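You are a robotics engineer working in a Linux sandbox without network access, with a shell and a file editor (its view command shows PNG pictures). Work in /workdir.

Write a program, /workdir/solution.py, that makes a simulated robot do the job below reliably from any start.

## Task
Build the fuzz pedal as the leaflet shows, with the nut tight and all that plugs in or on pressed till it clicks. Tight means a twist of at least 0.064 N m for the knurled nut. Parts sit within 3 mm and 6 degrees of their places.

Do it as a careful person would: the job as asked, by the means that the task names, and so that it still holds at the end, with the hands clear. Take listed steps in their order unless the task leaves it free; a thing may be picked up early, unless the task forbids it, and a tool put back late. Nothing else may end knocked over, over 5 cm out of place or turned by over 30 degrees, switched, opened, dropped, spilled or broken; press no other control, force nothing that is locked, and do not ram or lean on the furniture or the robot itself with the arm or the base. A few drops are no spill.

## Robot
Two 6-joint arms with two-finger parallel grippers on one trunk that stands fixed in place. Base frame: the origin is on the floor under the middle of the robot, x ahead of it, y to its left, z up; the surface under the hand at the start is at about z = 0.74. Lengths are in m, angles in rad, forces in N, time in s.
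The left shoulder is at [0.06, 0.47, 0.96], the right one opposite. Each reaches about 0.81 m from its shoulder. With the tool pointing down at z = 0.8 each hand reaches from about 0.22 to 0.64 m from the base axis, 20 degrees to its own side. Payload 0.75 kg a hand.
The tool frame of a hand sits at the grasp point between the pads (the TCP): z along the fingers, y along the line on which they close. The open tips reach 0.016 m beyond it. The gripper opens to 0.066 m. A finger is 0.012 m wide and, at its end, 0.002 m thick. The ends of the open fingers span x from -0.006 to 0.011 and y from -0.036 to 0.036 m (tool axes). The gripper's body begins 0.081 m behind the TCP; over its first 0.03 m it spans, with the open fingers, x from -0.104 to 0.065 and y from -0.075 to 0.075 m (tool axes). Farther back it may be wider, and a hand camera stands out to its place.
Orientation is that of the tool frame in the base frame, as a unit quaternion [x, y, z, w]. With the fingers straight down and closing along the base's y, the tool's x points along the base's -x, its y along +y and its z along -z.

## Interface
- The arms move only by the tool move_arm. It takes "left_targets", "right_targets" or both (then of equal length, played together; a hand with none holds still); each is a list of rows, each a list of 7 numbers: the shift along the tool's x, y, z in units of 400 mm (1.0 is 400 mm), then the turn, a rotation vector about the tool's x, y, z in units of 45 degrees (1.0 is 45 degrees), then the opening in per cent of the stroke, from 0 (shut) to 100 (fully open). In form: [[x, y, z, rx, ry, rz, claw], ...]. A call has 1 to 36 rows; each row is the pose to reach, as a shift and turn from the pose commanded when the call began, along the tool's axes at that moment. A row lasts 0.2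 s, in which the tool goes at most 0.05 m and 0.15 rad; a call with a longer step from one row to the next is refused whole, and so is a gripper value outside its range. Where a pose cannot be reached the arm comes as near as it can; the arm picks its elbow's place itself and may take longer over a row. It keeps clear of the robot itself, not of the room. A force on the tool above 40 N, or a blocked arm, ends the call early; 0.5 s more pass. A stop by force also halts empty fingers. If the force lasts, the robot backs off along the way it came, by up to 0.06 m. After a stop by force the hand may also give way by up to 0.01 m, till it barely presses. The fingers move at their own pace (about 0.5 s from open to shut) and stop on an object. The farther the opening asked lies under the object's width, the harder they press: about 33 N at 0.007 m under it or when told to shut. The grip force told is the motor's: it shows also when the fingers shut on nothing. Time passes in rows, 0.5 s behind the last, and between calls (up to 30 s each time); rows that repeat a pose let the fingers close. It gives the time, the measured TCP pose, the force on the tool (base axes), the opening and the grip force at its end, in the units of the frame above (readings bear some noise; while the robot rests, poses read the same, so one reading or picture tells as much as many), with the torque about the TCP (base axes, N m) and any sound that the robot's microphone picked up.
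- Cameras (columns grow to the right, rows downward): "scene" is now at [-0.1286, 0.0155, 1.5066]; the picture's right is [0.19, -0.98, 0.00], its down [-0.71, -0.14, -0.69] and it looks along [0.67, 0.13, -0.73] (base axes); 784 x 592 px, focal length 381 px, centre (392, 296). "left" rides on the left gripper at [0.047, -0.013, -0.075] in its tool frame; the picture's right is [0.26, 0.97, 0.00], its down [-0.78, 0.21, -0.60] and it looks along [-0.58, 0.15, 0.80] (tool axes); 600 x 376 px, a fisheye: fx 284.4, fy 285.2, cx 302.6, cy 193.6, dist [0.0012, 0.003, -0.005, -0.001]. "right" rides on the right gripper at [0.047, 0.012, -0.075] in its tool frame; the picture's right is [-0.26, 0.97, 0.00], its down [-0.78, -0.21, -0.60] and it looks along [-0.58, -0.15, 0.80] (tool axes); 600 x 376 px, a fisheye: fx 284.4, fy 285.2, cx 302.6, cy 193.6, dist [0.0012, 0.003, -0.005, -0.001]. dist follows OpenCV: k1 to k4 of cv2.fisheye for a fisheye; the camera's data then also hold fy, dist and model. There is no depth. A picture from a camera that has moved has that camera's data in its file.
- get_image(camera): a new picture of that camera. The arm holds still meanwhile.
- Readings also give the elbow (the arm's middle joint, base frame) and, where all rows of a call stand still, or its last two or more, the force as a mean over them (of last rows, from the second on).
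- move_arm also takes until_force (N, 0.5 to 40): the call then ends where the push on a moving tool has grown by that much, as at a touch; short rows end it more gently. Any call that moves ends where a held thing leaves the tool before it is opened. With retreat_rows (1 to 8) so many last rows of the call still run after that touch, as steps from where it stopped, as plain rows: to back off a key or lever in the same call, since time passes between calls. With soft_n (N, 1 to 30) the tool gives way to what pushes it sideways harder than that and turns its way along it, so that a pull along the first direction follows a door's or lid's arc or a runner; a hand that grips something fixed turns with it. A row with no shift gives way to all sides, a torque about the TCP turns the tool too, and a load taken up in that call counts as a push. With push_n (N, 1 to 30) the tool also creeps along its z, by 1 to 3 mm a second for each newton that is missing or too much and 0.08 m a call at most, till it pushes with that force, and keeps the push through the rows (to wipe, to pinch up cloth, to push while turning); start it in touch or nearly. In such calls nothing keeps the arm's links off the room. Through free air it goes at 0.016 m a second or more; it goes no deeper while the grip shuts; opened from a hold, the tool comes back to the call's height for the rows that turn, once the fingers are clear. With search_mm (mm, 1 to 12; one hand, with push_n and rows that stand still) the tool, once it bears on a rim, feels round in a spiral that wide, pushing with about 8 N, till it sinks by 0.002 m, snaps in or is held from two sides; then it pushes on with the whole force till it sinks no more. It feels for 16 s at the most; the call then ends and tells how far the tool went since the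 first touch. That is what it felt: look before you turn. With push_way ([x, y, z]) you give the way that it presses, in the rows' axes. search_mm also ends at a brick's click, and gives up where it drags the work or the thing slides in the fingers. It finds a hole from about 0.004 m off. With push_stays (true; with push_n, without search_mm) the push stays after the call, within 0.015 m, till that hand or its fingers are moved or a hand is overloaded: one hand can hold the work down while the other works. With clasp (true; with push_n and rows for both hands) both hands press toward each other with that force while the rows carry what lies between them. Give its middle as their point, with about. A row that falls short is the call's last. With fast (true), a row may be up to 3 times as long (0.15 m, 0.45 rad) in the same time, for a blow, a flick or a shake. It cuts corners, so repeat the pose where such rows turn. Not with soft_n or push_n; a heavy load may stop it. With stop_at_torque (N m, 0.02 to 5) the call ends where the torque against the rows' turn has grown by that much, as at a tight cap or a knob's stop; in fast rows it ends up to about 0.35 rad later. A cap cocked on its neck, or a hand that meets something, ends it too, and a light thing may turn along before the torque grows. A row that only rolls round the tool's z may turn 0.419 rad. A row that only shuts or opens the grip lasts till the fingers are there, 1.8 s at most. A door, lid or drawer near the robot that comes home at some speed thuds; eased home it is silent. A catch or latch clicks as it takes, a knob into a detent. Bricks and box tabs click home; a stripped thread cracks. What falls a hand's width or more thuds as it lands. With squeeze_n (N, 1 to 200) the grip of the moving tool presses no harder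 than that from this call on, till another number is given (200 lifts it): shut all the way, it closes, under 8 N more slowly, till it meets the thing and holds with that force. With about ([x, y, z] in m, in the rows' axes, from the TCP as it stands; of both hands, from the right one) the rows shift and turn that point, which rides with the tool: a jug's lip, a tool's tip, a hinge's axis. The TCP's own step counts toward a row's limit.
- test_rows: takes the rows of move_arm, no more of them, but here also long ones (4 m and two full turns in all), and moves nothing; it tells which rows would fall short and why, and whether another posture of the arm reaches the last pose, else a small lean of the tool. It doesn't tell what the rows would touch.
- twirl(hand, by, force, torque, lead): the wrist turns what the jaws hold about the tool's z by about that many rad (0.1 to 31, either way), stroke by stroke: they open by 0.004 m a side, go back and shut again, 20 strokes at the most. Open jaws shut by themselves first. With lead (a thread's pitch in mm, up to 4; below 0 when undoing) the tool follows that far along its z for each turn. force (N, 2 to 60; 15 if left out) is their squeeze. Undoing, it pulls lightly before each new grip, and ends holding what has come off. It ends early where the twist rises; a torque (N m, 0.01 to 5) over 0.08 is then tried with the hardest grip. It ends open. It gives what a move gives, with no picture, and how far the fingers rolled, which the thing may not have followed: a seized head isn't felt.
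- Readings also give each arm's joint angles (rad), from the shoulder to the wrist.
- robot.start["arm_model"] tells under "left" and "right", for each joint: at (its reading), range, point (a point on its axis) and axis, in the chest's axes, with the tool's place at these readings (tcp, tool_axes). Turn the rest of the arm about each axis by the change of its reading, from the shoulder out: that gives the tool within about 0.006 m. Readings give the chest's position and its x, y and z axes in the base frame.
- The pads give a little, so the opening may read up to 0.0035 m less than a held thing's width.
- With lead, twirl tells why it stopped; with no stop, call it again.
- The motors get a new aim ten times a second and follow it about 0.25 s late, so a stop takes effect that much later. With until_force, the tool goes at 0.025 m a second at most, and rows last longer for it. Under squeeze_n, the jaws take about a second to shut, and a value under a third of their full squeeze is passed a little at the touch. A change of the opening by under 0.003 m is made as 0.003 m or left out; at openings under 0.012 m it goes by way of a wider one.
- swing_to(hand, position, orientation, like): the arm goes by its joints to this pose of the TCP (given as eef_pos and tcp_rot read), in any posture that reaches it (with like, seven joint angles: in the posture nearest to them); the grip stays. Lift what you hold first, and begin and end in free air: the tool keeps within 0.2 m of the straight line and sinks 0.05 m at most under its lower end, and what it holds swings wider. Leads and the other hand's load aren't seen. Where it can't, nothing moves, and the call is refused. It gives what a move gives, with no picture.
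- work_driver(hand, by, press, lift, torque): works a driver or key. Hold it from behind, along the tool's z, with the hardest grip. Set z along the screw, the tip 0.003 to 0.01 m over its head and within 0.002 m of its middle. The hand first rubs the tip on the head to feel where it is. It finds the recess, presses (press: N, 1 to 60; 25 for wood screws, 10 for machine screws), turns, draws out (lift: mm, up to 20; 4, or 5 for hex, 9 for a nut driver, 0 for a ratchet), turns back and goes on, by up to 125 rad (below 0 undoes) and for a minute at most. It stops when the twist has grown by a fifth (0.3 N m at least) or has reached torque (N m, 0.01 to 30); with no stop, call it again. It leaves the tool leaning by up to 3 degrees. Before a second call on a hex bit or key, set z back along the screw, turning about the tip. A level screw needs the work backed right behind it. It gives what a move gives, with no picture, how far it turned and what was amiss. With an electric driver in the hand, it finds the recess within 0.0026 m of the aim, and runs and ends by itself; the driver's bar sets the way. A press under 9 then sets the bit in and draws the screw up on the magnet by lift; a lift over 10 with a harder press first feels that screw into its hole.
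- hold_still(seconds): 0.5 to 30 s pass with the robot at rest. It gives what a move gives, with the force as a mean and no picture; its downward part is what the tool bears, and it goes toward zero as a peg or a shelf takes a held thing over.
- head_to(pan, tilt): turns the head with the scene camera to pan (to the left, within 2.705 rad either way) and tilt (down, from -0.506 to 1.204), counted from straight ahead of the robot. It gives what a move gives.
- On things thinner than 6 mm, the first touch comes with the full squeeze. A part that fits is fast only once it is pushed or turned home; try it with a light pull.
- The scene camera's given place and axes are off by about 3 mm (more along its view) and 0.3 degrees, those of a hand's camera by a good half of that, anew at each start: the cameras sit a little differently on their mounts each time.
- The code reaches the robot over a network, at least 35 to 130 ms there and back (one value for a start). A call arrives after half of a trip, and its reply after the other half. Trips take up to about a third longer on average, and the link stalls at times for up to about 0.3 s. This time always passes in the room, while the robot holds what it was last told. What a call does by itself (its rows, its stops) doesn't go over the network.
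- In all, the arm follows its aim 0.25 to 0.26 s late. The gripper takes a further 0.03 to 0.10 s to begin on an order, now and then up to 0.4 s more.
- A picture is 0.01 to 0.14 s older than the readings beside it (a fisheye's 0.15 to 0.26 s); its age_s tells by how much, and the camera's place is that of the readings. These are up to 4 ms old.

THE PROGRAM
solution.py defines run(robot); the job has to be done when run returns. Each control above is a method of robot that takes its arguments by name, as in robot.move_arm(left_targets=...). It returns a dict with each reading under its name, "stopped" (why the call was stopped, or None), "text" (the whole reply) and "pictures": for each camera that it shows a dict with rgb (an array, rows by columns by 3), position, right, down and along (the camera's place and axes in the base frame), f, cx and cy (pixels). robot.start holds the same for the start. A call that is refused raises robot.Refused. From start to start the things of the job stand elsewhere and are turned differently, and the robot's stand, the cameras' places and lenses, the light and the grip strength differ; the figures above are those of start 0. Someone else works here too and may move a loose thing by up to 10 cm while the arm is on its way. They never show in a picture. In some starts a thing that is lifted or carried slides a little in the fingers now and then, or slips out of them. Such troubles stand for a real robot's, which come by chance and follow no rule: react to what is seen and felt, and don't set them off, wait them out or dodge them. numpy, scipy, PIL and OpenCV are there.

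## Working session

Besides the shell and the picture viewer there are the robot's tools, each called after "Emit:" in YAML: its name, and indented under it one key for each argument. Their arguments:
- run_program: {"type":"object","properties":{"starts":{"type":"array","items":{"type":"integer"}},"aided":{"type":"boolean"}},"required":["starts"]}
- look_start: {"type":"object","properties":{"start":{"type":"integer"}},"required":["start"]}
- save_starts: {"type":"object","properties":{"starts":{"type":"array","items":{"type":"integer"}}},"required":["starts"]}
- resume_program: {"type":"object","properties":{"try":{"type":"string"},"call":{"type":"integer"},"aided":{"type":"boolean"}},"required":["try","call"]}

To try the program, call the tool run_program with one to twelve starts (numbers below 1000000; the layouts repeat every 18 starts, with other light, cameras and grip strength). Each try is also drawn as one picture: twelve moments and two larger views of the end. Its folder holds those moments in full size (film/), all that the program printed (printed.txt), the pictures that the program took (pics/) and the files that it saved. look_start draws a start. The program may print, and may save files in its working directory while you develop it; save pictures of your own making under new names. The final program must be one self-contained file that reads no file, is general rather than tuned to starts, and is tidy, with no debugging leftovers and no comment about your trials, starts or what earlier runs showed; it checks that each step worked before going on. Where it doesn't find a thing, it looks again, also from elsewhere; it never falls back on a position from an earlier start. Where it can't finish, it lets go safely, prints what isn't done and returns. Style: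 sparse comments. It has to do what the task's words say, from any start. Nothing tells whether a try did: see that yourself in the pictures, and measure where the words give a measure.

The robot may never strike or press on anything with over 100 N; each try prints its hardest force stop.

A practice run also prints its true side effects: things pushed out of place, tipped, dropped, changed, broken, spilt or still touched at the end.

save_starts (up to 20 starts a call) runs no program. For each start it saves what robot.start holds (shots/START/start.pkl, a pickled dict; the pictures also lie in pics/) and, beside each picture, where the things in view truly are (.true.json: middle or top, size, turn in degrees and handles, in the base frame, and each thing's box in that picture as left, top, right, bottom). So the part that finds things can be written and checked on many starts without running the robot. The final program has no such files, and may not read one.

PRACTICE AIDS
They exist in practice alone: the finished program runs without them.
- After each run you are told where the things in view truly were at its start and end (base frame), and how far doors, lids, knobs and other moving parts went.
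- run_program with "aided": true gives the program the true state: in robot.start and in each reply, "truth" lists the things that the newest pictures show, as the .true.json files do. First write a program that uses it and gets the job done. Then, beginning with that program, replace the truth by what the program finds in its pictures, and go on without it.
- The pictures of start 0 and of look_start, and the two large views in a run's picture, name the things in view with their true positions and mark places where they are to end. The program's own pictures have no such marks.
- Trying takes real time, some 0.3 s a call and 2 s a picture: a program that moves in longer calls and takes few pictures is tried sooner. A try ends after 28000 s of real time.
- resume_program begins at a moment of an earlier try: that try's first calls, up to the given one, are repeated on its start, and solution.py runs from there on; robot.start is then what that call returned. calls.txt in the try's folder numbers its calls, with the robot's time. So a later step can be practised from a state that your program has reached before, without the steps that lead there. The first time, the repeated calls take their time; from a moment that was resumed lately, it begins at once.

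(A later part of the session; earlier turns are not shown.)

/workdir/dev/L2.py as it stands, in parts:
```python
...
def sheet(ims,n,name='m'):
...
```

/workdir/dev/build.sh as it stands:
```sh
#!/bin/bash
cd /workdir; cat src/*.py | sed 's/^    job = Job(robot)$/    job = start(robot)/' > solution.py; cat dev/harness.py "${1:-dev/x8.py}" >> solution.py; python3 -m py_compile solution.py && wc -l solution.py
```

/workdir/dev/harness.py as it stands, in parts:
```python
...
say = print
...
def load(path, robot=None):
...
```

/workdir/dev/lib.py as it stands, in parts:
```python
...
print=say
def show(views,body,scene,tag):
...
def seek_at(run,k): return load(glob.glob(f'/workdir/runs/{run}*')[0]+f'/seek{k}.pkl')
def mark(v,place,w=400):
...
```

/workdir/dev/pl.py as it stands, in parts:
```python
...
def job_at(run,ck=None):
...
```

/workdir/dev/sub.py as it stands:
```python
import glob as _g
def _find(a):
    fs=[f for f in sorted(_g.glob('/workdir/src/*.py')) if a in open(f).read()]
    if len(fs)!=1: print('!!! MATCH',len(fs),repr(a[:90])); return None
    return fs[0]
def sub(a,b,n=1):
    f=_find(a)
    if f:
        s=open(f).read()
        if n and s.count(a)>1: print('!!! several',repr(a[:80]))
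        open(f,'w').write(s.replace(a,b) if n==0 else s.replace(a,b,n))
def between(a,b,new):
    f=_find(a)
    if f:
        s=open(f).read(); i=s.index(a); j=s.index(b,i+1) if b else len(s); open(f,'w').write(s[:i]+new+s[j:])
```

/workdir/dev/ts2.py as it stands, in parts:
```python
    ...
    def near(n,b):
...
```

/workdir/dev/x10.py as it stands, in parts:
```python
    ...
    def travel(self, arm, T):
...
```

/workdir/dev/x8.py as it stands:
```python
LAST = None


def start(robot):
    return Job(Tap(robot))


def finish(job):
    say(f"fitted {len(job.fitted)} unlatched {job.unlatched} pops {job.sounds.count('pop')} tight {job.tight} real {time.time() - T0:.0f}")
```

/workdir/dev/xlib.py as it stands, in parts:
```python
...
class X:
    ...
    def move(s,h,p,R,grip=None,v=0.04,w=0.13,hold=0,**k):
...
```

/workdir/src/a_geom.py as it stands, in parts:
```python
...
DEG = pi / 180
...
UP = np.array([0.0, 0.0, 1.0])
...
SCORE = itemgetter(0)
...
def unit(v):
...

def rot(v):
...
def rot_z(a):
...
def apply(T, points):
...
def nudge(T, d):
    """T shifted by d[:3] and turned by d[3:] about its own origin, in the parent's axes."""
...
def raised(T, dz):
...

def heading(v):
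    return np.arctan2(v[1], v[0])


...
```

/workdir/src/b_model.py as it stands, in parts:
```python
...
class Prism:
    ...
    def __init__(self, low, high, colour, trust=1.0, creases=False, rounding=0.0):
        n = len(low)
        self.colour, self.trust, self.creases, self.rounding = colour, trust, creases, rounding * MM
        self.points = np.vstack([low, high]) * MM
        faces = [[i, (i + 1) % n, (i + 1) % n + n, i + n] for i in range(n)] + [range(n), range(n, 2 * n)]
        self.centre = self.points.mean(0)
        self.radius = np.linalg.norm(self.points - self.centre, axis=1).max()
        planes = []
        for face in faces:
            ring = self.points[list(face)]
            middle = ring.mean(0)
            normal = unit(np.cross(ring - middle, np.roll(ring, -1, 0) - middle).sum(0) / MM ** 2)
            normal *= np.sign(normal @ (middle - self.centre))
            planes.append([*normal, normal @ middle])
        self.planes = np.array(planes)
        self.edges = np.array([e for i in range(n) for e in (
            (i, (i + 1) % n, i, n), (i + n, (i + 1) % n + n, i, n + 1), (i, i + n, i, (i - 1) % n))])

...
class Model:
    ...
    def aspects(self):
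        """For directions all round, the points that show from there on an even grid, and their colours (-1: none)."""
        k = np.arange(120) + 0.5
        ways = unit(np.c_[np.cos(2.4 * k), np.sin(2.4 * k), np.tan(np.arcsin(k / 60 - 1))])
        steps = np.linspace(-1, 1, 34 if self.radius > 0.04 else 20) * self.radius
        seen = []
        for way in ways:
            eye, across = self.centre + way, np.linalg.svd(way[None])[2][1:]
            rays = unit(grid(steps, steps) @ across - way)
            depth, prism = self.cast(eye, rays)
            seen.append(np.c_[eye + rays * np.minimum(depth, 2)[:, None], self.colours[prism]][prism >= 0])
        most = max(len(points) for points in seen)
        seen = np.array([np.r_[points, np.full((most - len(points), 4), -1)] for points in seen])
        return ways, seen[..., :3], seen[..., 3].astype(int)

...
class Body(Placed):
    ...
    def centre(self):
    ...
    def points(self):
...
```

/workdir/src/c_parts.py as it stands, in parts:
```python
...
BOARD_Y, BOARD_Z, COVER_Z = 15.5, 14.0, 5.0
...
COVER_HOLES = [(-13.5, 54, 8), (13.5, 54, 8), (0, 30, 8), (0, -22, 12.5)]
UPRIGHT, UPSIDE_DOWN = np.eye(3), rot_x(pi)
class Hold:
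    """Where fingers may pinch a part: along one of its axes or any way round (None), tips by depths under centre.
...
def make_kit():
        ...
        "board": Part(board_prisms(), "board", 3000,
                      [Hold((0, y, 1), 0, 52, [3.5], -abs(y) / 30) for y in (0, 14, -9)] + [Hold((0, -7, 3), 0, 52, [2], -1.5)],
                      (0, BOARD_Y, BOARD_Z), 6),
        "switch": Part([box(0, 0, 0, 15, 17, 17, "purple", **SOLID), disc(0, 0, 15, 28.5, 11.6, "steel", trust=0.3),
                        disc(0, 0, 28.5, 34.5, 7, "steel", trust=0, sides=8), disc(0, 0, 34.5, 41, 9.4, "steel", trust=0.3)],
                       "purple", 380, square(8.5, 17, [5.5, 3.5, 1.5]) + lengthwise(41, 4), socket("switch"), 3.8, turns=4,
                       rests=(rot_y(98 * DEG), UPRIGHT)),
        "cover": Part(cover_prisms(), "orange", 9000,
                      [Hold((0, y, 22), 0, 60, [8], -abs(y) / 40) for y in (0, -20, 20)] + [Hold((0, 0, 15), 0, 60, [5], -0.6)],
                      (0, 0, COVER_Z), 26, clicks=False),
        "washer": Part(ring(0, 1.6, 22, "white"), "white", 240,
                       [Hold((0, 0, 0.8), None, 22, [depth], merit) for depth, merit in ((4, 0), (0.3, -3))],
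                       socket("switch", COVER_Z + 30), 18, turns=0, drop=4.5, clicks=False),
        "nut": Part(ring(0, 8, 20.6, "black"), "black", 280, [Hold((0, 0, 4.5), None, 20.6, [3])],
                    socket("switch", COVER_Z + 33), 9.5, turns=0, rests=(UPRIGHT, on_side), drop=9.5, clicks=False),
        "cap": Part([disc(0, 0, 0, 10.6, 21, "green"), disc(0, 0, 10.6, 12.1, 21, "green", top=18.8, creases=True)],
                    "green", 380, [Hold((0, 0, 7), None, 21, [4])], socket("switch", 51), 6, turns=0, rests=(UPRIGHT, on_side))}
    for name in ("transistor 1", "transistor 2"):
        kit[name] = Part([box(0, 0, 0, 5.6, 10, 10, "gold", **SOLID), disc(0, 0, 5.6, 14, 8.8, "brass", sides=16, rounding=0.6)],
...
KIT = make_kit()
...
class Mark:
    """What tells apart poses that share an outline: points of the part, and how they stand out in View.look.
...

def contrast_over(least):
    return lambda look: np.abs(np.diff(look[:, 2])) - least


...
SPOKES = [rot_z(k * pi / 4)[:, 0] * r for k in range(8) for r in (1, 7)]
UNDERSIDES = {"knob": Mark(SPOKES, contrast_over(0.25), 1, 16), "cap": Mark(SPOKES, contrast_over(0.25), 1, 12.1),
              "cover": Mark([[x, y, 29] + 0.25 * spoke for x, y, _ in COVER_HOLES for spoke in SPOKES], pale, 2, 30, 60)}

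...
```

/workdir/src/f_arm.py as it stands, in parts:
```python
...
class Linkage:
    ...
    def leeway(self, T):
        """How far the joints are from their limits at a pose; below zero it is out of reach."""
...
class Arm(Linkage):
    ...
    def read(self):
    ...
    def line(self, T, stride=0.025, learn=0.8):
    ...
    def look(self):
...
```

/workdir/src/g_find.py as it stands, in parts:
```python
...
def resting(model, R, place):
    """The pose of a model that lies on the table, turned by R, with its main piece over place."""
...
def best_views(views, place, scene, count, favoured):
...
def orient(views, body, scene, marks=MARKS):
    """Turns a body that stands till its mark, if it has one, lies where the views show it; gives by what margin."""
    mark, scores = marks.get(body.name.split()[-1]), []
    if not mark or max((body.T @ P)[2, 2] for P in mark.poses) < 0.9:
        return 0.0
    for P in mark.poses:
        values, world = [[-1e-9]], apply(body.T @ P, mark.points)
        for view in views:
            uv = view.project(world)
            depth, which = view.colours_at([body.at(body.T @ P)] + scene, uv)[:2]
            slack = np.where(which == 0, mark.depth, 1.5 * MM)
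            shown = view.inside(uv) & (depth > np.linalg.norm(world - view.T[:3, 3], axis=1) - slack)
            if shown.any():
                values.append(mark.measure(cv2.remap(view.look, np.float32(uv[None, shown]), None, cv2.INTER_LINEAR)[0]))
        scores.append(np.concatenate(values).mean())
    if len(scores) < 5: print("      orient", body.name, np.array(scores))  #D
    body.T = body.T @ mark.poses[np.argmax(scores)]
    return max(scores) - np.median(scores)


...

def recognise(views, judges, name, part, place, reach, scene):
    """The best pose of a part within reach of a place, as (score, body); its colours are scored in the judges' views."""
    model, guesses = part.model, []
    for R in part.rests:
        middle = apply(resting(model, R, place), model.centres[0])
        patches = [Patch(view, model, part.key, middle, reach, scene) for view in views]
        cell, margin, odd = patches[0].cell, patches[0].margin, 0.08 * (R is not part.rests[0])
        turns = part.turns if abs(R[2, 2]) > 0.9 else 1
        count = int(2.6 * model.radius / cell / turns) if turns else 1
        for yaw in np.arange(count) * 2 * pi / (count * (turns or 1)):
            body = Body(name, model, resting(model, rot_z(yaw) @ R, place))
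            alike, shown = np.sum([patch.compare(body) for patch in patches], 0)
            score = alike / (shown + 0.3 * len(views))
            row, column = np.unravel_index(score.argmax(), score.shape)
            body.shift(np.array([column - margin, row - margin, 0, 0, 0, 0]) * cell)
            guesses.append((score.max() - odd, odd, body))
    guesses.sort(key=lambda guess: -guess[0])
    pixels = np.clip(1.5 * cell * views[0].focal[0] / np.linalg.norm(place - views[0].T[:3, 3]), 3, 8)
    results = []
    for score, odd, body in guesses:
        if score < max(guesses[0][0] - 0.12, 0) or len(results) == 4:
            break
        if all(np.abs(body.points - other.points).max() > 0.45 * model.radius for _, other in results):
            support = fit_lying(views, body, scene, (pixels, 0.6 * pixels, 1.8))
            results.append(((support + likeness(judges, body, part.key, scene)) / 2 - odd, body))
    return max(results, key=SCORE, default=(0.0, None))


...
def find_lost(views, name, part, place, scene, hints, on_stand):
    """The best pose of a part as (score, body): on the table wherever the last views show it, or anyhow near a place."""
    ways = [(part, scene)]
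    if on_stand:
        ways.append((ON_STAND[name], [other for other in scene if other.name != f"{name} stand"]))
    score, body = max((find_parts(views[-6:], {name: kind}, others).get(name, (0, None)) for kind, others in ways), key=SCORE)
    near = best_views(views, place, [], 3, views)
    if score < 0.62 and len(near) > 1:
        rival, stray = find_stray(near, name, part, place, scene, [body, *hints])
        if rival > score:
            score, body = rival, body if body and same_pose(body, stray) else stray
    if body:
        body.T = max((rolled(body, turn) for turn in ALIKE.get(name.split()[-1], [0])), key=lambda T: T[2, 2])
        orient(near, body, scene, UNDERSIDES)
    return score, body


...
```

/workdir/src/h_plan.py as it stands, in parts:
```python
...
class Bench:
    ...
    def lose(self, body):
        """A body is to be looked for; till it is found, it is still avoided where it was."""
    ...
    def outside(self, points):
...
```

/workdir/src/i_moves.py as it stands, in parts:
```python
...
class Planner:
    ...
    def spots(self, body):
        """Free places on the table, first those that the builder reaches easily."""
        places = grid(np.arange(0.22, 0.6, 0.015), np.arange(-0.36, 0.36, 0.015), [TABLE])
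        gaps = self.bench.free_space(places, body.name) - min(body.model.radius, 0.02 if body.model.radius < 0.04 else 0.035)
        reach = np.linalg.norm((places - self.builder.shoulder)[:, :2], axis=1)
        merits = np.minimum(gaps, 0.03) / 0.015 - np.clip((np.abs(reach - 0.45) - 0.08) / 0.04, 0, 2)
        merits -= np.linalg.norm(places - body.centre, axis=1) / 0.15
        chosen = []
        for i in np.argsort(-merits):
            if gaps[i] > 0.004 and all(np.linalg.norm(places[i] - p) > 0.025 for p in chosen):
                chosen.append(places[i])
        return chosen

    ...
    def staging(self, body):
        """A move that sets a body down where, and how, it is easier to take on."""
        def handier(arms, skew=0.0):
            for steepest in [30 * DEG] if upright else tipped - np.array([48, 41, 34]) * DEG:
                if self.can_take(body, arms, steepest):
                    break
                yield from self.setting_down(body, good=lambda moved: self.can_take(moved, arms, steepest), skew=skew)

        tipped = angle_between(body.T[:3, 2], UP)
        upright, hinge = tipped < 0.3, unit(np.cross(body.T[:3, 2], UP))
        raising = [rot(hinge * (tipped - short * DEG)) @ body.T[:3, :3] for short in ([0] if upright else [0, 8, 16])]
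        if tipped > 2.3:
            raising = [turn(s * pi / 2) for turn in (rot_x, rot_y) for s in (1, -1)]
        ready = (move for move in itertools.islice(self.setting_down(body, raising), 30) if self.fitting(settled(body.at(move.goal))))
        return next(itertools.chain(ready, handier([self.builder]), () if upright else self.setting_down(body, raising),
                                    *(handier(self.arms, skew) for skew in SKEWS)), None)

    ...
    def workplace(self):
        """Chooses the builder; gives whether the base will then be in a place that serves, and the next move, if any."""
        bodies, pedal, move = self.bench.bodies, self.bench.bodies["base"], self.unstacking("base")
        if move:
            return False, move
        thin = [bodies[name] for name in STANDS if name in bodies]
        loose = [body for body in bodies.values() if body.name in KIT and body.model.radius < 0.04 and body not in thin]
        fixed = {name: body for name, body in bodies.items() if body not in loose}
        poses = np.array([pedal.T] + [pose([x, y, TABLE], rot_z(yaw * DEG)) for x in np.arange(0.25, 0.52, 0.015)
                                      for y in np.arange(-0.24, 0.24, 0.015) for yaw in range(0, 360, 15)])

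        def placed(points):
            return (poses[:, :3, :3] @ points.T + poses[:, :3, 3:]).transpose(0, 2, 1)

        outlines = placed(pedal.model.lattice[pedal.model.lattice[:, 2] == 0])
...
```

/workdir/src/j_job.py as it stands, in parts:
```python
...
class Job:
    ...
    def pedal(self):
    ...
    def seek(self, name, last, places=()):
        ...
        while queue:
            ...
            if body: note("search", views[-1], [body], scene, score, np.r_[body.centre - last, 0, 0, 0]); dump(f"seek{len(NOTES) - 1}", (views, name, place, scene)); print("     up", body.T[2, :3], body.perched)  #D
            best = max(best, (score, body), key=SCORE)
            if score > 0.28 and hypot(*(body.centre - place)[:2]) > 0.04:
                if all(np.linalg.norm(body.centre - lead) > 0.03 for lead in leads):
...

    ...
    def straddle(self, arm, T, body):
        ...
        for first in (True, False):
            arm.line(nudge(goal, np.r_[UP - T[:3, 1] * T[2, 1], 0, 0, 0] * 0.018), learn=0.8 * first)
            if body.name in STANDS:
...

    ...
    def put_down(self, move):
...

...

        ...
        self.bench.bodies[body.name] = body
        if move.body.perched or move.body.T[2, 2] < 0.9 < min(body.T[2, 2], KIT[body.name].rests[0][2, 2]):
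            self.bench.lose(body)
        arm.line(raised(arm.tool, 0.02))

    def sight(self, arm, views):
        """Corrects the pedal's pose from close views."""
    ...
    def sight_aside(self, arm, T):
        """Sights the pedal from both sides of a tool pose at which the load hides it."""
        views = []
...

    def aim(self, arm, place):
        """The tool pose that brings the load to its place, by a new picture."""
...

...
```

View /workdir/pics/m.png

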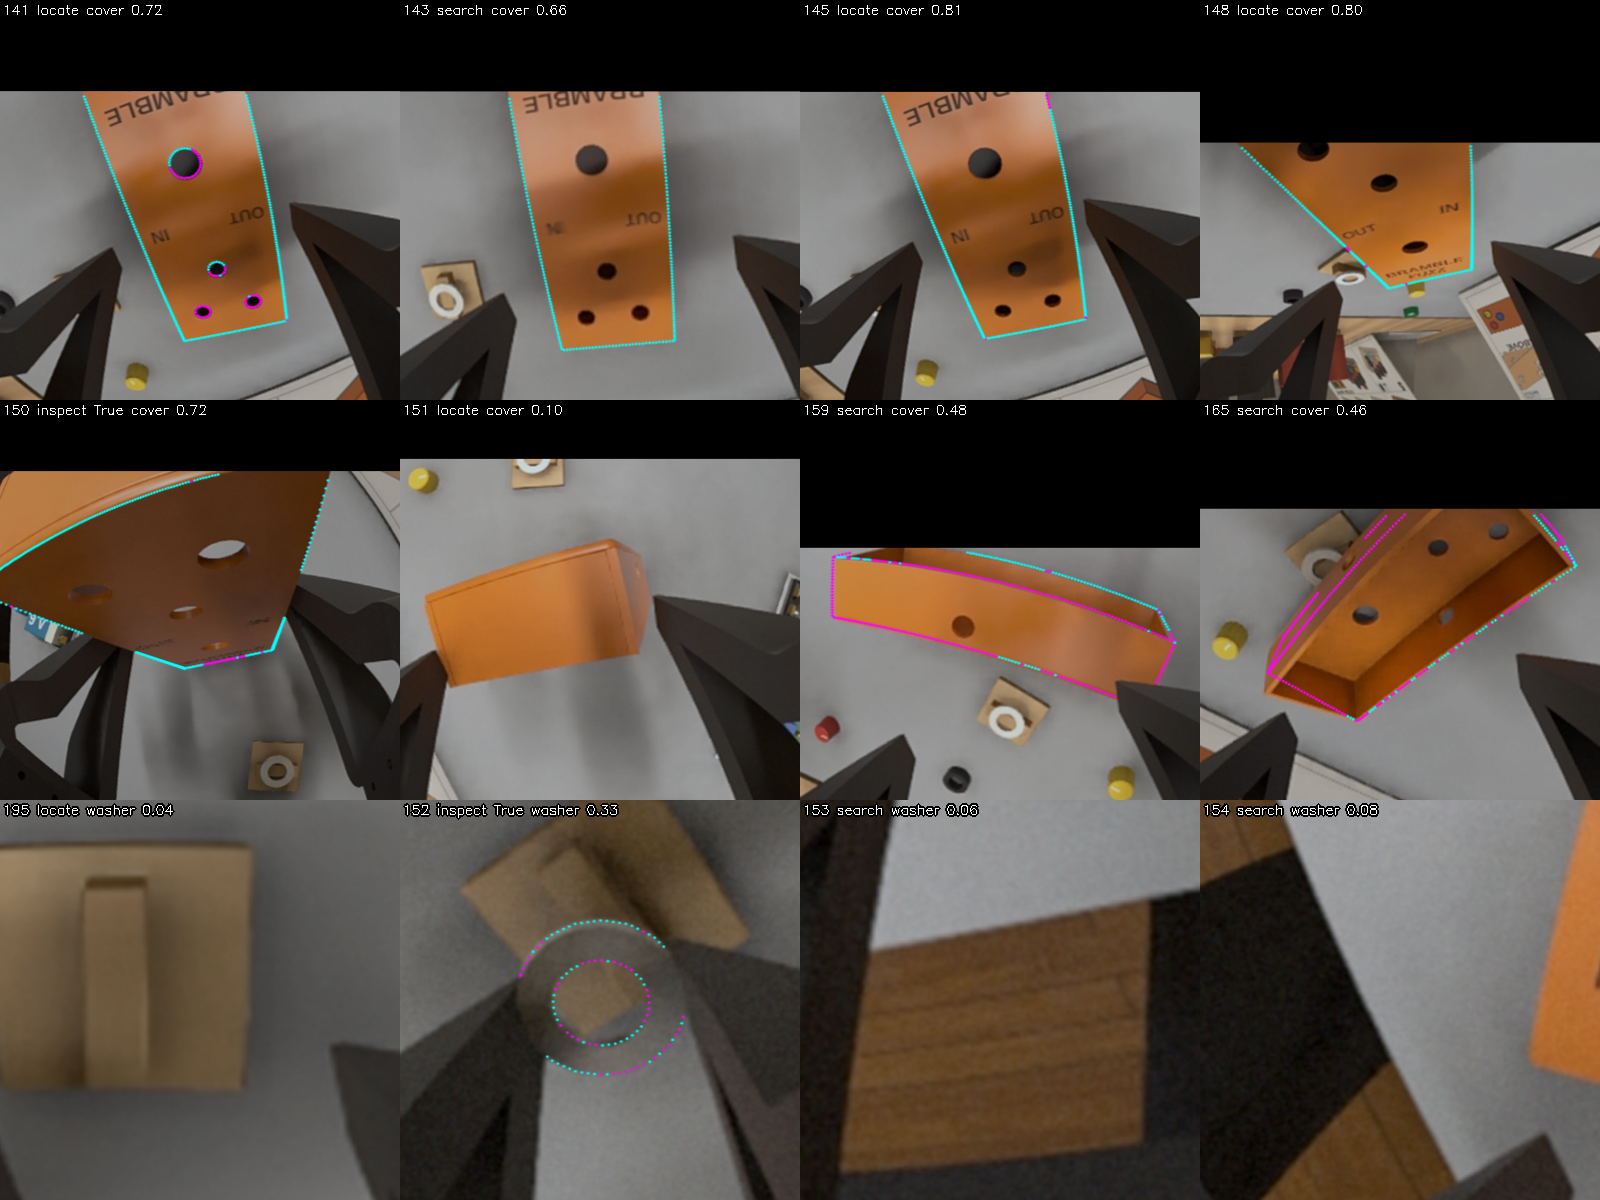

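```bash
cd /workdir; cp -r src src_bak7; cat > dev/p1.py <<'EOF'
exec(open('/workdir/dev/sub.py').read())
sub('''        self.radius = np.linalg.norm(self.points - self.centre, axis=1).max()

    @cached_property
    def lattice''','''        self.radius = np.linalg.norm(self.points - self.centre, axis=1).max()
        self.large = self.radius > 0.04

    @cached_property
    def lattice''')
import re,glob
for f in glob.glob('/workdir/src/*.py'):
    s=open(f).read()
    s=s.replace('34 if self.radius > 0.04','34 if self.large')
    s=re.sub(r'model\.radius > 0\.04','model.large',s)
    s=s.replace('0.02 if body.model.radius < 0.04 else 0.035','0.035 if body.model.large else 0.02').replace('and body.model.radius < 0.04 and','and not body.model.large and')
    open(f,'w').write(s)
sub('''def recognise(views, judges, name, part, place, reach, scene):
    """The best pose of a part within reach of a place, as (score, body); its colours are scored in the judges' views."""
    model, guesses = part.model, []
    for R in part.rests:
        middle = apply(resting(model, R, place), model.centres[0])''','''def recognise(views, judges, name, part, place, reach, scene, lift=0.0):
    """The best pose of a part within reach of a place, as (score, body); its colours are scored in the judges' views."""
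    model, guesses = part.model, []
    for R in part.rests:
        middle = apply(resting(model, R, place), model.centres[0]) + lift * UP''')
sub('''resting(model, rot_z(yaw) @ R, place))
            alike''','''raised(resting(model, rot_z(yaw) @ R, place), lift))
            alike''')
sub('''    if score < 0.62 and len(near) > 1:
''','''    if score < 0.62 and len(near) > 1:
        if part.model.large:
            hints = hints + [recognise(near[:2], near, name, part, place, 0.06, [], lift)[1] for lift in (0.008, 0.018, 0.028)]
''')
sub('''for y in (0, -20, 20)] + [Hold((0, 0, 15), 0, 60, [5], -0.6)],
                      (0, 0, COVER_Z), 26, clicks=False),''','''for y in (0, -20, 20)] +
                      [Hold((0, 0, 15), 0, 60, [5], -0.6), Hold((0, 0, 15), 2, 30, [-18], -1)],
                      (0, 0, COVER_Z), 26, rests=(UPRIGHT, on_side), clicks=False),''')
sub('''"cover": Mark([[x, y, 29] + 0.25 * spoke for x, y, _ in COVER_HOLES for spoke in SPOKES], pale, 2, 30, 60)}''',
'''"cover": Mark([[x, y, 29] + spoke * w / 8.5 for x, y, w in COVER_HOLES for spoke in SPOKES], dappled, 2, 30, 60)}''')
sub('''def contrast_over(least):''','''def dappled(look):
    return np.linalg.norm(np.diff(look[:, :3], axis=0), axis=1)


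def contrast_over(least):''')
sub('''    if not mark or max((body.T @ P)[2, 2] for P in mark.poses) < 0.9:''','''    if not mark or max((body.T @ P)[2, 2] for P in mark.poses) < 0.9 and not body.model.large:''')
EOF
python3 dev/p1.py; grep -n "0\.04\b" src/*.py | grep radius; cat dev/L2.py | head -30; cat > dev/t6.py <<'EOF'
exec(open('/workdir/dev/lib.py').read())
import re
rows=[]
for d in sorted(glob.glob('/workdir/runs/05[3-8]*')):
    L=open(d+'/log.txt').read()
    ks=[int(k) for k in re.findall(r'note (\d+) search '+sys.argv[1],L)]
    if ks: say(d.split('/')[-1],ks[:40])
EOF
python3 dev/t6.py cover;  python3 dev/t6.py base
```

```text
src/b_model.py:81:        self.large = self.radius > 0.04
import pickle,json,sys,time,os,glob
for f in sorted(glob.glob('/workdir/src/*.py')): exec(compile(open(f).read(),f,'exec'))
np.set_printoptions(precision=2,suppress=True,linewidth=200)
def draw(view,outs=(),s=3,box_=None,gamma=.8):
    im=cv2.resize((255*(np.clip(view.raw*view.balance,0,255)[:,:,::-1]/255)**gamma).astype('u1'),None,fx=s,fy=s,interpolation=cv2.INTER_CUBIC)
    for o in outs:
        if o.view is not view: continue
        for i,uv in enumerate(o.uv):
            good=o.quality[i]*np.exp(-(o.miss[i]/.9)**2)>.4 if hasattr(o,'miss') else 1
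            cv2.circle(im,tuple(((uv+.5)*s*16-8).astype(int)),12,(255,255,0) if good else (255,0,255),-1,cv2.LINE_AA,4)
    if box_ is not None:
        (cx,cy),w,h=box_; M=np.float32([[1,0,w/2-cx*s],[0,1,h/2-cy*s]]); im=cv2.warpAffine(im,M,(w,h))
    return im
def text(im,t,y=14): cv2.putText(im,t,(2,y),0,.45,(0,0,0),3); cv2.putText(im,t,(2,y),0,.45,(255,255,255)); return im
def sheet(ims,n,name='m'):
    ims=list(ims)
    while len(ims)%n: ims.append(ims[0]*0)
    cv2.imwrite(f'/workdir/pics/{name}.png',np.vstack([np.hstack(ims[i:i+n]) for i in range(0,len(ims),n)]))
def toolT(r,h): return pose(r[h+'_eef_pos'],Rotation.from_quat(r[h+'_tcp_rot']).as_matrix())
def short(n): return n.replace('pedal ','').replace('circuit ','').replace(' socket','').replace('potentiometer','pot').replace('foot ','').replace('switch washer','washer').replace('knurled ','').replace('switch topper','cap')
def truths(things):
    out={}
    for t in things:
        n=short(t['name']); k='transistor 1' if n=='transistor' else n
        if k not in KIT: continue
        R=rot_z(t['yaw']*DEG+(pi if n=='white jack' else 0))@rot_y(t['tilt']*DEG)
        T=pose(np.array(t['centre'])-R@KIT[k].model.centre,R)
        if t['tilt']==0: T[2,3]=t['foot_top_z'][0]
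        out[(n,tuple(t['centre']))]=(k,T)
    return list(out.values())
053_start24 [131, 132]
053_start29 [0, 1]
053_start34 [121, 122, 125, 126, 127, 150, 151, 152]
057_start52 [190, 191]
057_start56 [119, 120]
058_start60 [139, 140, 144, 145, 146, 147, 148, 149, 153, 154, 155, 163, 164]
058_start62 [120, 121]
058_start63 [152, 153, 154, 155, 164, 165, 166, 167, 168, 169, 170, 171, 172, 173, 174, 175, 176, 177, 178, 179, 180, 181, 185, 186, 187, 188, 189, 190, 191, 192, 193, 194, 195, 196, 197, 198, 199, 200, 201, 202]
058_start64 [147, 148]
058_start65 [111, 112, 116, 117]
058_start66 [128, 129, 130, 131, 132, 133, 134, 135, 136, 137, 138, 139, 140, 141, 142, 143, 144, 145, 146, 147, 148, 149, 150, 151, 152, 153, 154, 155, 156, 157, 158, 159, 160, 161, 162, 163, 164, 165, 166, 167]
058_start67 [113, 114, 124, 125]
058_start68 [136, 137, 140, 141]
058_start69 [137, 138]
058_start70 [143, 144]
058_start71 [143, 144, 152, 153, 154, 155, 156, 157, 158, 159, 160, 161, 162, 163, 164, 165, 169, 170, 171, 172, 173, 174, 175, 176, 177, 187, 188]
053_start29 [3, 4]
053_start32 [1, 2]
054_start36 [2, 3, 5, 6, 7, 8, 9, 11, 12, 13, 14, 15, 17, 18, 19, 21, 22, 23, 25, 26, 27, 29, 30, 31, 33, 34, 35, 36, 37, 39, 40, 41, 43, 44, 45, 47, 48, 49]
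054_start46 [2, 3]
054_start47 [7, 8]
057_start48 [2, 3]
057_start51 [1, 2, 5, 6]
057_start52 [2, 3]
057_start53 [7, 8]
057_start54 [10, 11, 12]
057_start56 [2, 3]
057_start57 [2, 3, 4, 8, 9, 43, 79, 80]
057_start59 [4, 5]
058_start61 [2, 3, 4, 5, 6, 7, 8, 9, 10, 11, 12, 13, 14, 15, 16, 17, 18, 19, 20, 21, 22, 23, 24, 25, 26, 27, 28, 29, 30, 31, 32, 33, 34]
058_start62 [2, 3, 4, 8, 9]
058_start64 [2, 3, 36, 37]
058_start65 [2, 3]
058_start68 [1, 2, 5, 6]
058_start69 [232, 233]
058_start70 [4, 5, 121, 122]
```

```bash
cd /workdir; export OMP_NUM_THREADS=1; cat > dev/t7.py <<'EOF'
exec(open('/workdir/dev/lib.py').read())
def print(*a):
    if 'orient' in a[0]: say('   ',a[2])
ims=[]
for c in sys.argv[2:]:
    run,k=c.split(':'); views,name,place,scene=seek_at(run,k)
    t=time.time(); score,body=find_lost(views,name,KIT[name],np.array(place),scene,[],False)
    say(c,round(score,2),round(time.time()-t,1),'s',body and (body.centre,body.T[2,:3],body.perched))
    if body:
        near=best_views(views,body.centre,[],3,views) or views[-1:]
        ims+=show(near[:1],body,scene,f'{c[4:]} {score:.2f}')[:1]
sheet(ims,6,sys.argv[1])
EOF
(python3 dev/t7.py m1 053_start24:132 053_start29:1 053_start34:122 053_start34:127 053_start34:152 057_start52:191 057_start56:120 058_start60:140 058_start60:149 058_start60:155 058_start60:164 058_start62:121 058_start64:148 058_start65:112 058_start65:117 058_start67:114 058_start67:125 058_start68:137 > /tmp/a.txt &  python3 dev/t7.py m2 058_start68:141 058_start69:138 058_start70:144 058_start71:144 058_start71:159 058_start71:165 058_start71:177 058_start71:188 058_start63:152 058_start63:155 058_start63:165 058_start63:171 058_start63:181 058_start61:4 058_start61:5 058_start61:7 054_start36:3 057_start54:12 > /tmp/b.txt; wait); cat /tmp/a.txt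 /tmp/b.txt | sed 's/array//g'; python3 -c "
import cv2,numpy as np
cv2.imwrite('pics/m.png',np.vstack([cv2.imread('pics/m1.png'),cv2.imread('pics/m2.png')]))"
```

```text
    [1.71 0.36 0.47 0.41]
058_start68:141 0.66 2.2 s (([ 0.42, -0.13,  0.76]), ([-0., -0.,  1.]), False)
    [1.88 0.34 0.24 0.24]
058_start69:138 0.71 2.2 s (([ 0.41, -0.09,  0.76]), ([-0.,  0.,  1.]), False)
    [1.63 0.28 0.16 0.29]
058_start70:144 0.62 2.3 s (([ 0.35, -0.1 ,  0.76]), ([-0.07,  0.01,  1.  ]), False)
    [1.78 0.35 0.19 0.24]
058_start71:144 0.69 2.2 s (([ 0.45, -0.16,  0.75]), ([0., 0., 1.]), False)
    [0.12 0.21 0.19 0.12]
058_start71:159 0.57 20.5 s (([ 0.47, -0.19,  0.77]), ([ 1.  ,  0.01, -0.01]), False)
    [0.23 0.42 0.4  0.29]
058_start71:165 0.46 19.9 s (([ 0.47, -0.23,  0.76]), ([-0.04,  0.01,  1.  ]), False)
    [0.23 0.28 0.52 0.36]
058_start71:177 0.49 13.6 s (([ 0.47, -0.22,  0.76]), ([-0.  , -0.01, -1.  ]), False)
    [1.86 0.32 0.22 0.22]
058_start71:188 0.72 2.1 s (([ 0.48, -0.17,  0.75]), ([0.01, 0.  , 1.  ]), False)
    [0.04 0.05 0.13 0.25]
058_start63:152 0.69 1.2 s (([ 0.34, -0.12,  0.77]), ([ 1.  , -0.  , -0.01]), False)
    [0.17 0.2  0.1  0.24]
058_start63:155 0.57 13.4 s (([ 0.34, -0.12,  0.77]), ([ 1.  , -0.  , -0.01]), False)
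    [0.1  0.35 0.12 0.16]
058_start63:165 0.6 11.0 s (([ 0.34, -0.12,  0.77]), ([1., 0., 0.]), False)
    [0.07 0.1  0.11 0.2 ]
058_start63:171 0.61 16.2 s (([ 0.34, -0.12,  0.77]), ([ 1.  ,  0.01, -0.01]), False)
    [0.12 0.13 0.16 0.15]
058_start63:181 0.41 21.7 s (([ 0.36, -0.14,  0.77]), ([-1.  , -0.01, -0.01]), False)
058_start61:4 0.46 18.9 s (([ 0.47, -0.06,  0.77]), ([-0.  , -0.01,  1.  ]), True)
058_start61:5 0.63 19.0 s (([ 0.47, -0.06,  0.77]), ([-0., -0.,  1.]), True)
058_start61:7 0.1 19.6 s (([ 0.46, -0.02,  0.8 ]), ([-0.11,  0.42, -0.9 ]), True)Traceback (most recent call last):
  File "/workdir/dev/t7.py", line 6, in <module>
    run,k=c.split(':'); views,name,place,scene=seek_at(run,k)
                                               ~~~~~~~^^^^^^^
  File "<string>", line 15, in seek_at
  File "<string>", line 76, in load
FileNotFoundError: [Errno 2] No such file or directory: '/workdir/runs/053_start24/seek132.pkl'
Traceback (most recent call last):
  File "/workdir/dev/t7.py", line 6, in <module>
    run,k=c.split(':'); views,name,place,scene=seek_at(run,k)
                                               ~~~~~~~^^^^^^^
  File "<string>", line 15, in seek_at
  File "<string>", line 76, in load
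FileNotFoundError: [Errno 2] No such file or directory: '/workdir/runs/054_start36/seek3.pkl'
[ WARN:0@0.007] global loadsave.cpp:275 findDecoder imread_('pics/m1.png'): can't open/read file: check file path/integrity
Traceback (most recent call last):
  File "<string>", line 3, in <module>
    cv2.imwrite('pics/m.png',np.vstack([cv2.imread('pics/m1.png'),cv2.imread('pics/m2.png')]))
                             ~~~~~~~~~^^^^^^^^^^^^^^^^^^^^^^^^^^^^^^^^^^^^^^^^^^^^^^^^^^^^^^^
ValueError: all the input arrays must have same number of dimensions, but the array at index 0 has 2 dimension(s) and the array at index 1 has 3 dimension(s)
```

View /workdir/pics/m.png

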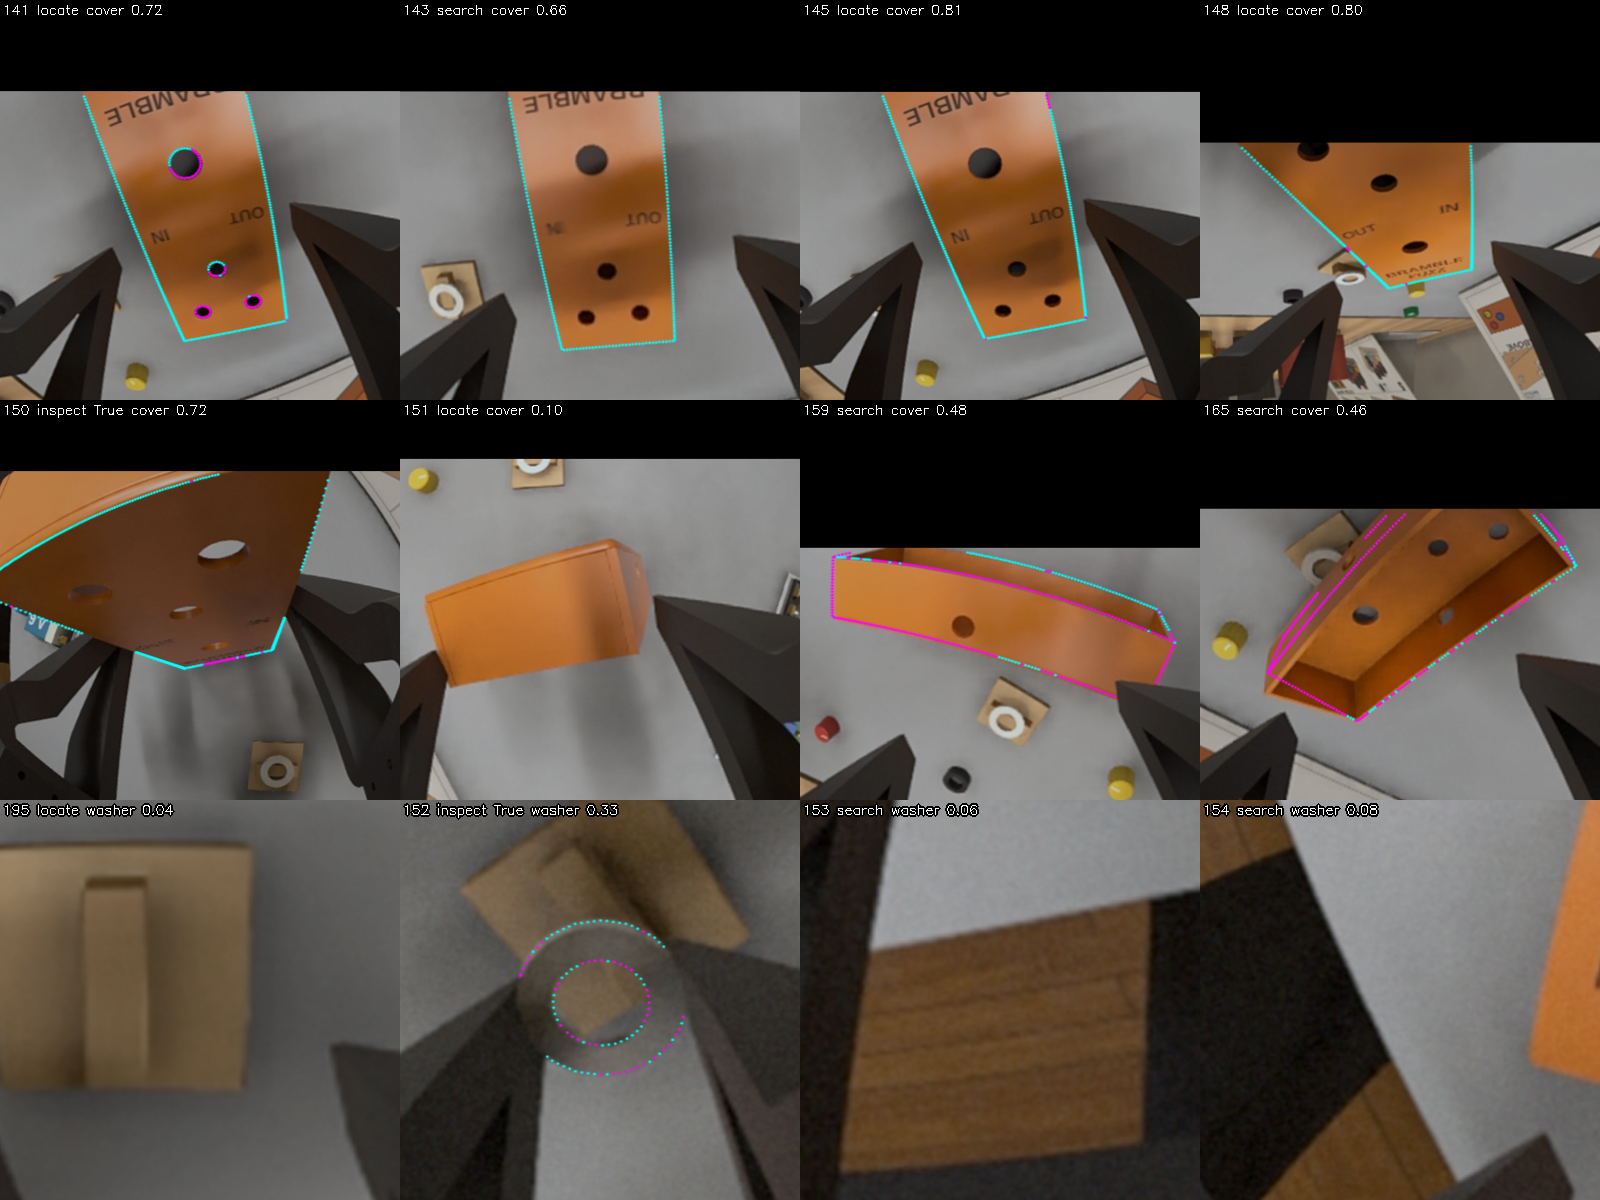

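```bash
cd /workdir; export OMP_NUM_THREADS=1; cat > dev/p1.py <<'EOF'
exec(open('/workdir/dev/sub.py').read())
sub('''            best = max(best, (score, body), key=SCORE)
            if score > 0.28''','''            if body and part.model.large:
                score -= 4 * max(self.bench.outside(body.centre), 0)  # The floor beyond the table can pass for a large part.
            best = max(best, (score, body), key=SCORE)
            if score > 0.28''')
sub('''        raising = [rot(hinge * (tipped - short * DEG)) @ body.T[:3, :3] for short in ([0] if upright else [0, 8, 16])]''',
'''        shorts = [0] if upright else [0, 40] if body.model.large else [0, 8, 16]
        raising = [rot(hinge * (tipped - short * DEG)) @ body.T[:3, :3] for short in shorts]''')
sub('''        if move.body.perched or move.body.T[2, 2] < 0.9 < min(body.T[2, 2], KIT[body.name].rests[0][2, 2]):
            self.bench.lose(body)
        arm.line(raised(arm.tool, 0.02))''','''        if move.body.perched or move.body.T[2, 2] < 0.9 < KIT[body.name].rests[0][2, 2] and (body.T[2, 2] > 0.9 or body.model.large):
            self.bench.lose(body)
        arm.line(withdrawn(arm.tool, 0.02))''')
sub('''            arm.line(nudge(goal, np.r_[UP - T[:3, 1] * T[2, 1], 0, 0, 0] * 0.018), learn=0.8 * first)''','''            arm.line(withdrawn(goal, 0.018), learn=0.8 * first)''')
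sub('''def heading(v):''','''def withdrawn(T, distance):
    """A tool pose moved upward in the plane of its pads."""
    return nudge(T, np.r_[unit(UP - T[:3, 1] * T[2, 1]) * distance, 0, 0, 0])


def heading(v):''')
between('''        """Sights the pedal from both sides of a tool pose''','''    def aim(self''','''        """Sights the pedal from beside a tool pose at which the load hides it: from both sides, if both are over the table."""
        asides = [nudge(T, np.r_[self.pedal.T[:3, 0] * side * 0.07, 0, 0, 0]) for side in (1, -1)]
        beyond = [self.bench.outside(apply(P, arm.load.centre)) if arm.leeway(P) > 0 else np.inf for P in asides]
        views = []
        for aside, distance in zip(asides, beyond):
            if distance <= max(min(beyond), 0.01) < np.inf:
                self.bench.travel(arm, aside)
                views.append(arm.look())
        self.sight(arm, views)

''')
EOF
python3 dev/p1.py; cat > dev/t8.py <<'EOF'
exec(open('/workdir/dev/lib.py').read())
for d in sorted(glob.glob('/workdir/runs/05[478]*')):
    cks=sorted(int(s.split('ck')[-1][:-4]) for s in glob.glob(d+'/ck*.pkl'))
    if len(cks)<2: continue
    a,b=job_at(d.split('/')[-1],cks[0]),job_at(d.split('/')[-1],cks[1])
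    p=b.pedal; sw=apply(p.T,KIT['switch'].place[:3,3])
    say(d.split('/')[-1],'pedal',p.centre[:2],'yaw',round(heading(p.T[:,0])/DEG),'xmin',round(p.points[:,0].min(),3),'switch x',round(sw[0],3),'fence xmin',round(b.bench.fence.points[:,0].min(),3),'moved',round(np.linalg.norm(a.pedal.centre-p.centre),3) if 'base' in a.bench.bodies else None, [round(b.bench.outside(p.centre+s*.07*p.T[:3,0]),3) for s in (1,-1)])
EOF
python3 dev/t8.py 2>&1 | sed 's/np.float64//g' | tail -36
```

```text
054_start37 pedal [ 0.37 -0.07] yaw -90 xmin 0.292 switch x 0.343 fence xmin 0.228 moved 0.003 [(-0.083), (-0.13)]
054_start38 pedal [ 0.33 -0.05] yaw -165 xmin 0.277 switch x 0.32 fence xmin 0.257 moved 0.163 [(0.024), (-0.115)]
054_start39 pedal [0.31 0.06] yaw -180 xmin 0.277 switch x 0.308 fence xmin 0.271 moved 0.431 [(0.034), (-0.106)]
054_start40 pedal [ 0.34 -0.01] yaw -150 xmin 0.279 switch x 0.331 fence xmin 0.25 moved 0.111 [(-0.017), (-0.145)]
054_start41 pedal [0.32 0.06] yaw -165 xmin 0.277 switch x 0.319 fence xmin 0.25 moved 0.069 [(0.01), (-0.129)]
054_start42 pedal [0.37 0.11] yaw -150 xmin 0.309 switch x 0.361 fence xmin 0.3 moved 0.394 [(-0.011), (-0.12)]
054_start43 pedal [0.38 0.05] yaw -60 xmin 0.307 switch x 0.366 fence xmin 0.297 moved 0.248 [(-0.122), (-0.052)]
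054_start44 pedal [0.31 0.03] yaw -15 xmin 0.262 switch x 0.304 fence xmin 0.249 moved 0.232 [(-0.118), (0.007)]
054_start45 pedal [ 0.37 -0.06] yaw 75 xmin 0.292 switch x 0.391 fence xmin 0.266 moved 0.069 [(-0.115), (-0.083)]
054_start46 pedal [ 0.33 -0.04] yaw -165 xmin 0.277 switch x 0.319 fence xmin 0.261 moved 0.069 [(0.011), (-0.125)]
054_start47 pedal [0.39 0.09] yaw 90 xmin 0.312 switch x 0.407 fence xmin 0.289 moved 0.055 [(-0.095), (-0.092)]
057_start48 pedal [ 0.34 -0.08] yaw -180 xmin 0.313 switch x 0.343 fence xmin 0.3 moved 0.148 [(0.027), (-0.113)]
057_start49 pedal [ 0.39 -0.13] yaw -90 xmin 0.32 switch x 0.371 fence xmin 0.199 moved 0.003 [(-0.09), (-0.161)]
057_start50 pedal [ 0.35 -0.04] yaw -90 xmin 0.282 switch x 0.333 fence xmin 0.259 moved 0.092 [(-0.091), (-0.084)]
057_start51 pedal [ 0.31 -0.08] yaw -15 xmin 0.263 switch x 0.305 fence xmin 0.245 moved 0.042 [(-0.127), (0.004)]
057_start52 pedal [ 0.35 -0.09] yaw -63 xmin 0.275 switch x 0.334 fence xmin 0.257 moved 0.092 [(-0.105), (-0.062)]
057_start53 pedal [ 0.34 -0.08] yaw -30 xmin 0.278 switch x 0.329 fence xmin 0.248 moved 0.112 [(-0.136), (-0.027)]
057_start54 pedal [0.35 0.04] yaw 179 xmin 0.322 switch x 0.354 fence xmin 0.294 moved 0.096 [(0.014), (-0.126)]
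057_start55 pedal [ 0.37 -0.07] yaw -90 xmin 0.292 switch x 0.343 fence xmin 0.229 moved 0.002 [(-0.083), (-0.129)]
057_start56 pedal [0.32 0.06] yaw -13 xmin 0.279 switch x 0.32 fence xmin 0.257 moved 0.09 [(-0.126), (0.005)]
057_start57 pedal [0.31 0.06] yaw 180 xmin 0.282 switch x 0.312 fence xmin 0.271 moved 0.428 [(0.03), (-0.11)]
057_start58 pedal [ 0.34 -0.02] yaw -150 xmin 0.278 switch x 0.329 fence xmin 0.251 moved 0.112 [(-0.015), (-0.143)]
058_start60 pedal [0.37 0.1 ] yaw -150 xmin 0.309 switch x 0.361 fence xmin 0.3 moved 0.393 [(-0.011), (-0.122)]
058_start62 pedal [0.31 0.03] yaw 0 xmin 0.28 switch x 0.31 fence xmin 0.249 moved 0.231 [(-0.125), (0.013)]
058_start63 pedal [ 0.37 -0.04] yaw 90 xmin 0.299 switch x 0.394 fence xmin 0.266 moved 0.067 [(-0.097), (-0.105)]
058_start64 pedal [ 0.38 -0.04] yaw -106 xmin 0.299 switch x 0.356 fence xmin 0.261 moved 0.017 [(-0.077), (-0.131)]
058_start65 pedal [0.42 0.08] yaw 74 xmin 0.338 switch x 0.438 fence xmin 0.289 moved 0.021 [(-0.145), (-0.103)]
058_start66 pedal [ 0.36 -0.07] yaw -180 xmin 0.325 switch x 0.355 fence xmin 0.3 moved 0.139 [(0.015), (-0.125)]
058_start67 pedal [ 0.39 -0.13] yaw -90 xmin 0.321 switch x 0.372 fence xmin 0.2 moved 0.0 [(-0.09), (-0.161)]
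058_start68 pedal [ 0.36 -0.04] yaw -90 xmin 0.284 switch x 0.335 fence xmin 0.26 moved 0.091 [(-0.093), (-0.086)]
058_start69 pedal [ 0.31 -0.09] yaw 0 xmin 0.28 switch x 0.31 fence xmin 0.245 moved 0.032 [(-0.129), (0.01)]
058_start70 pedal [ 0.36 -0.03] yaw -126 xmin 0.286 switch x 0.345 fence xmin 0.257 moved 0.103 [(-0.06), (-0.133)]
058_start71 pedal [ 0.34 -0.07] yaw -30 xmin 0.277 switch x 0.329 fence xmin 0.249 moved 0.113 [(-0.136), (-0.027)]
```

```bash
cd /workdir; dev/build.sh
```

```text
2627 solution.py
```

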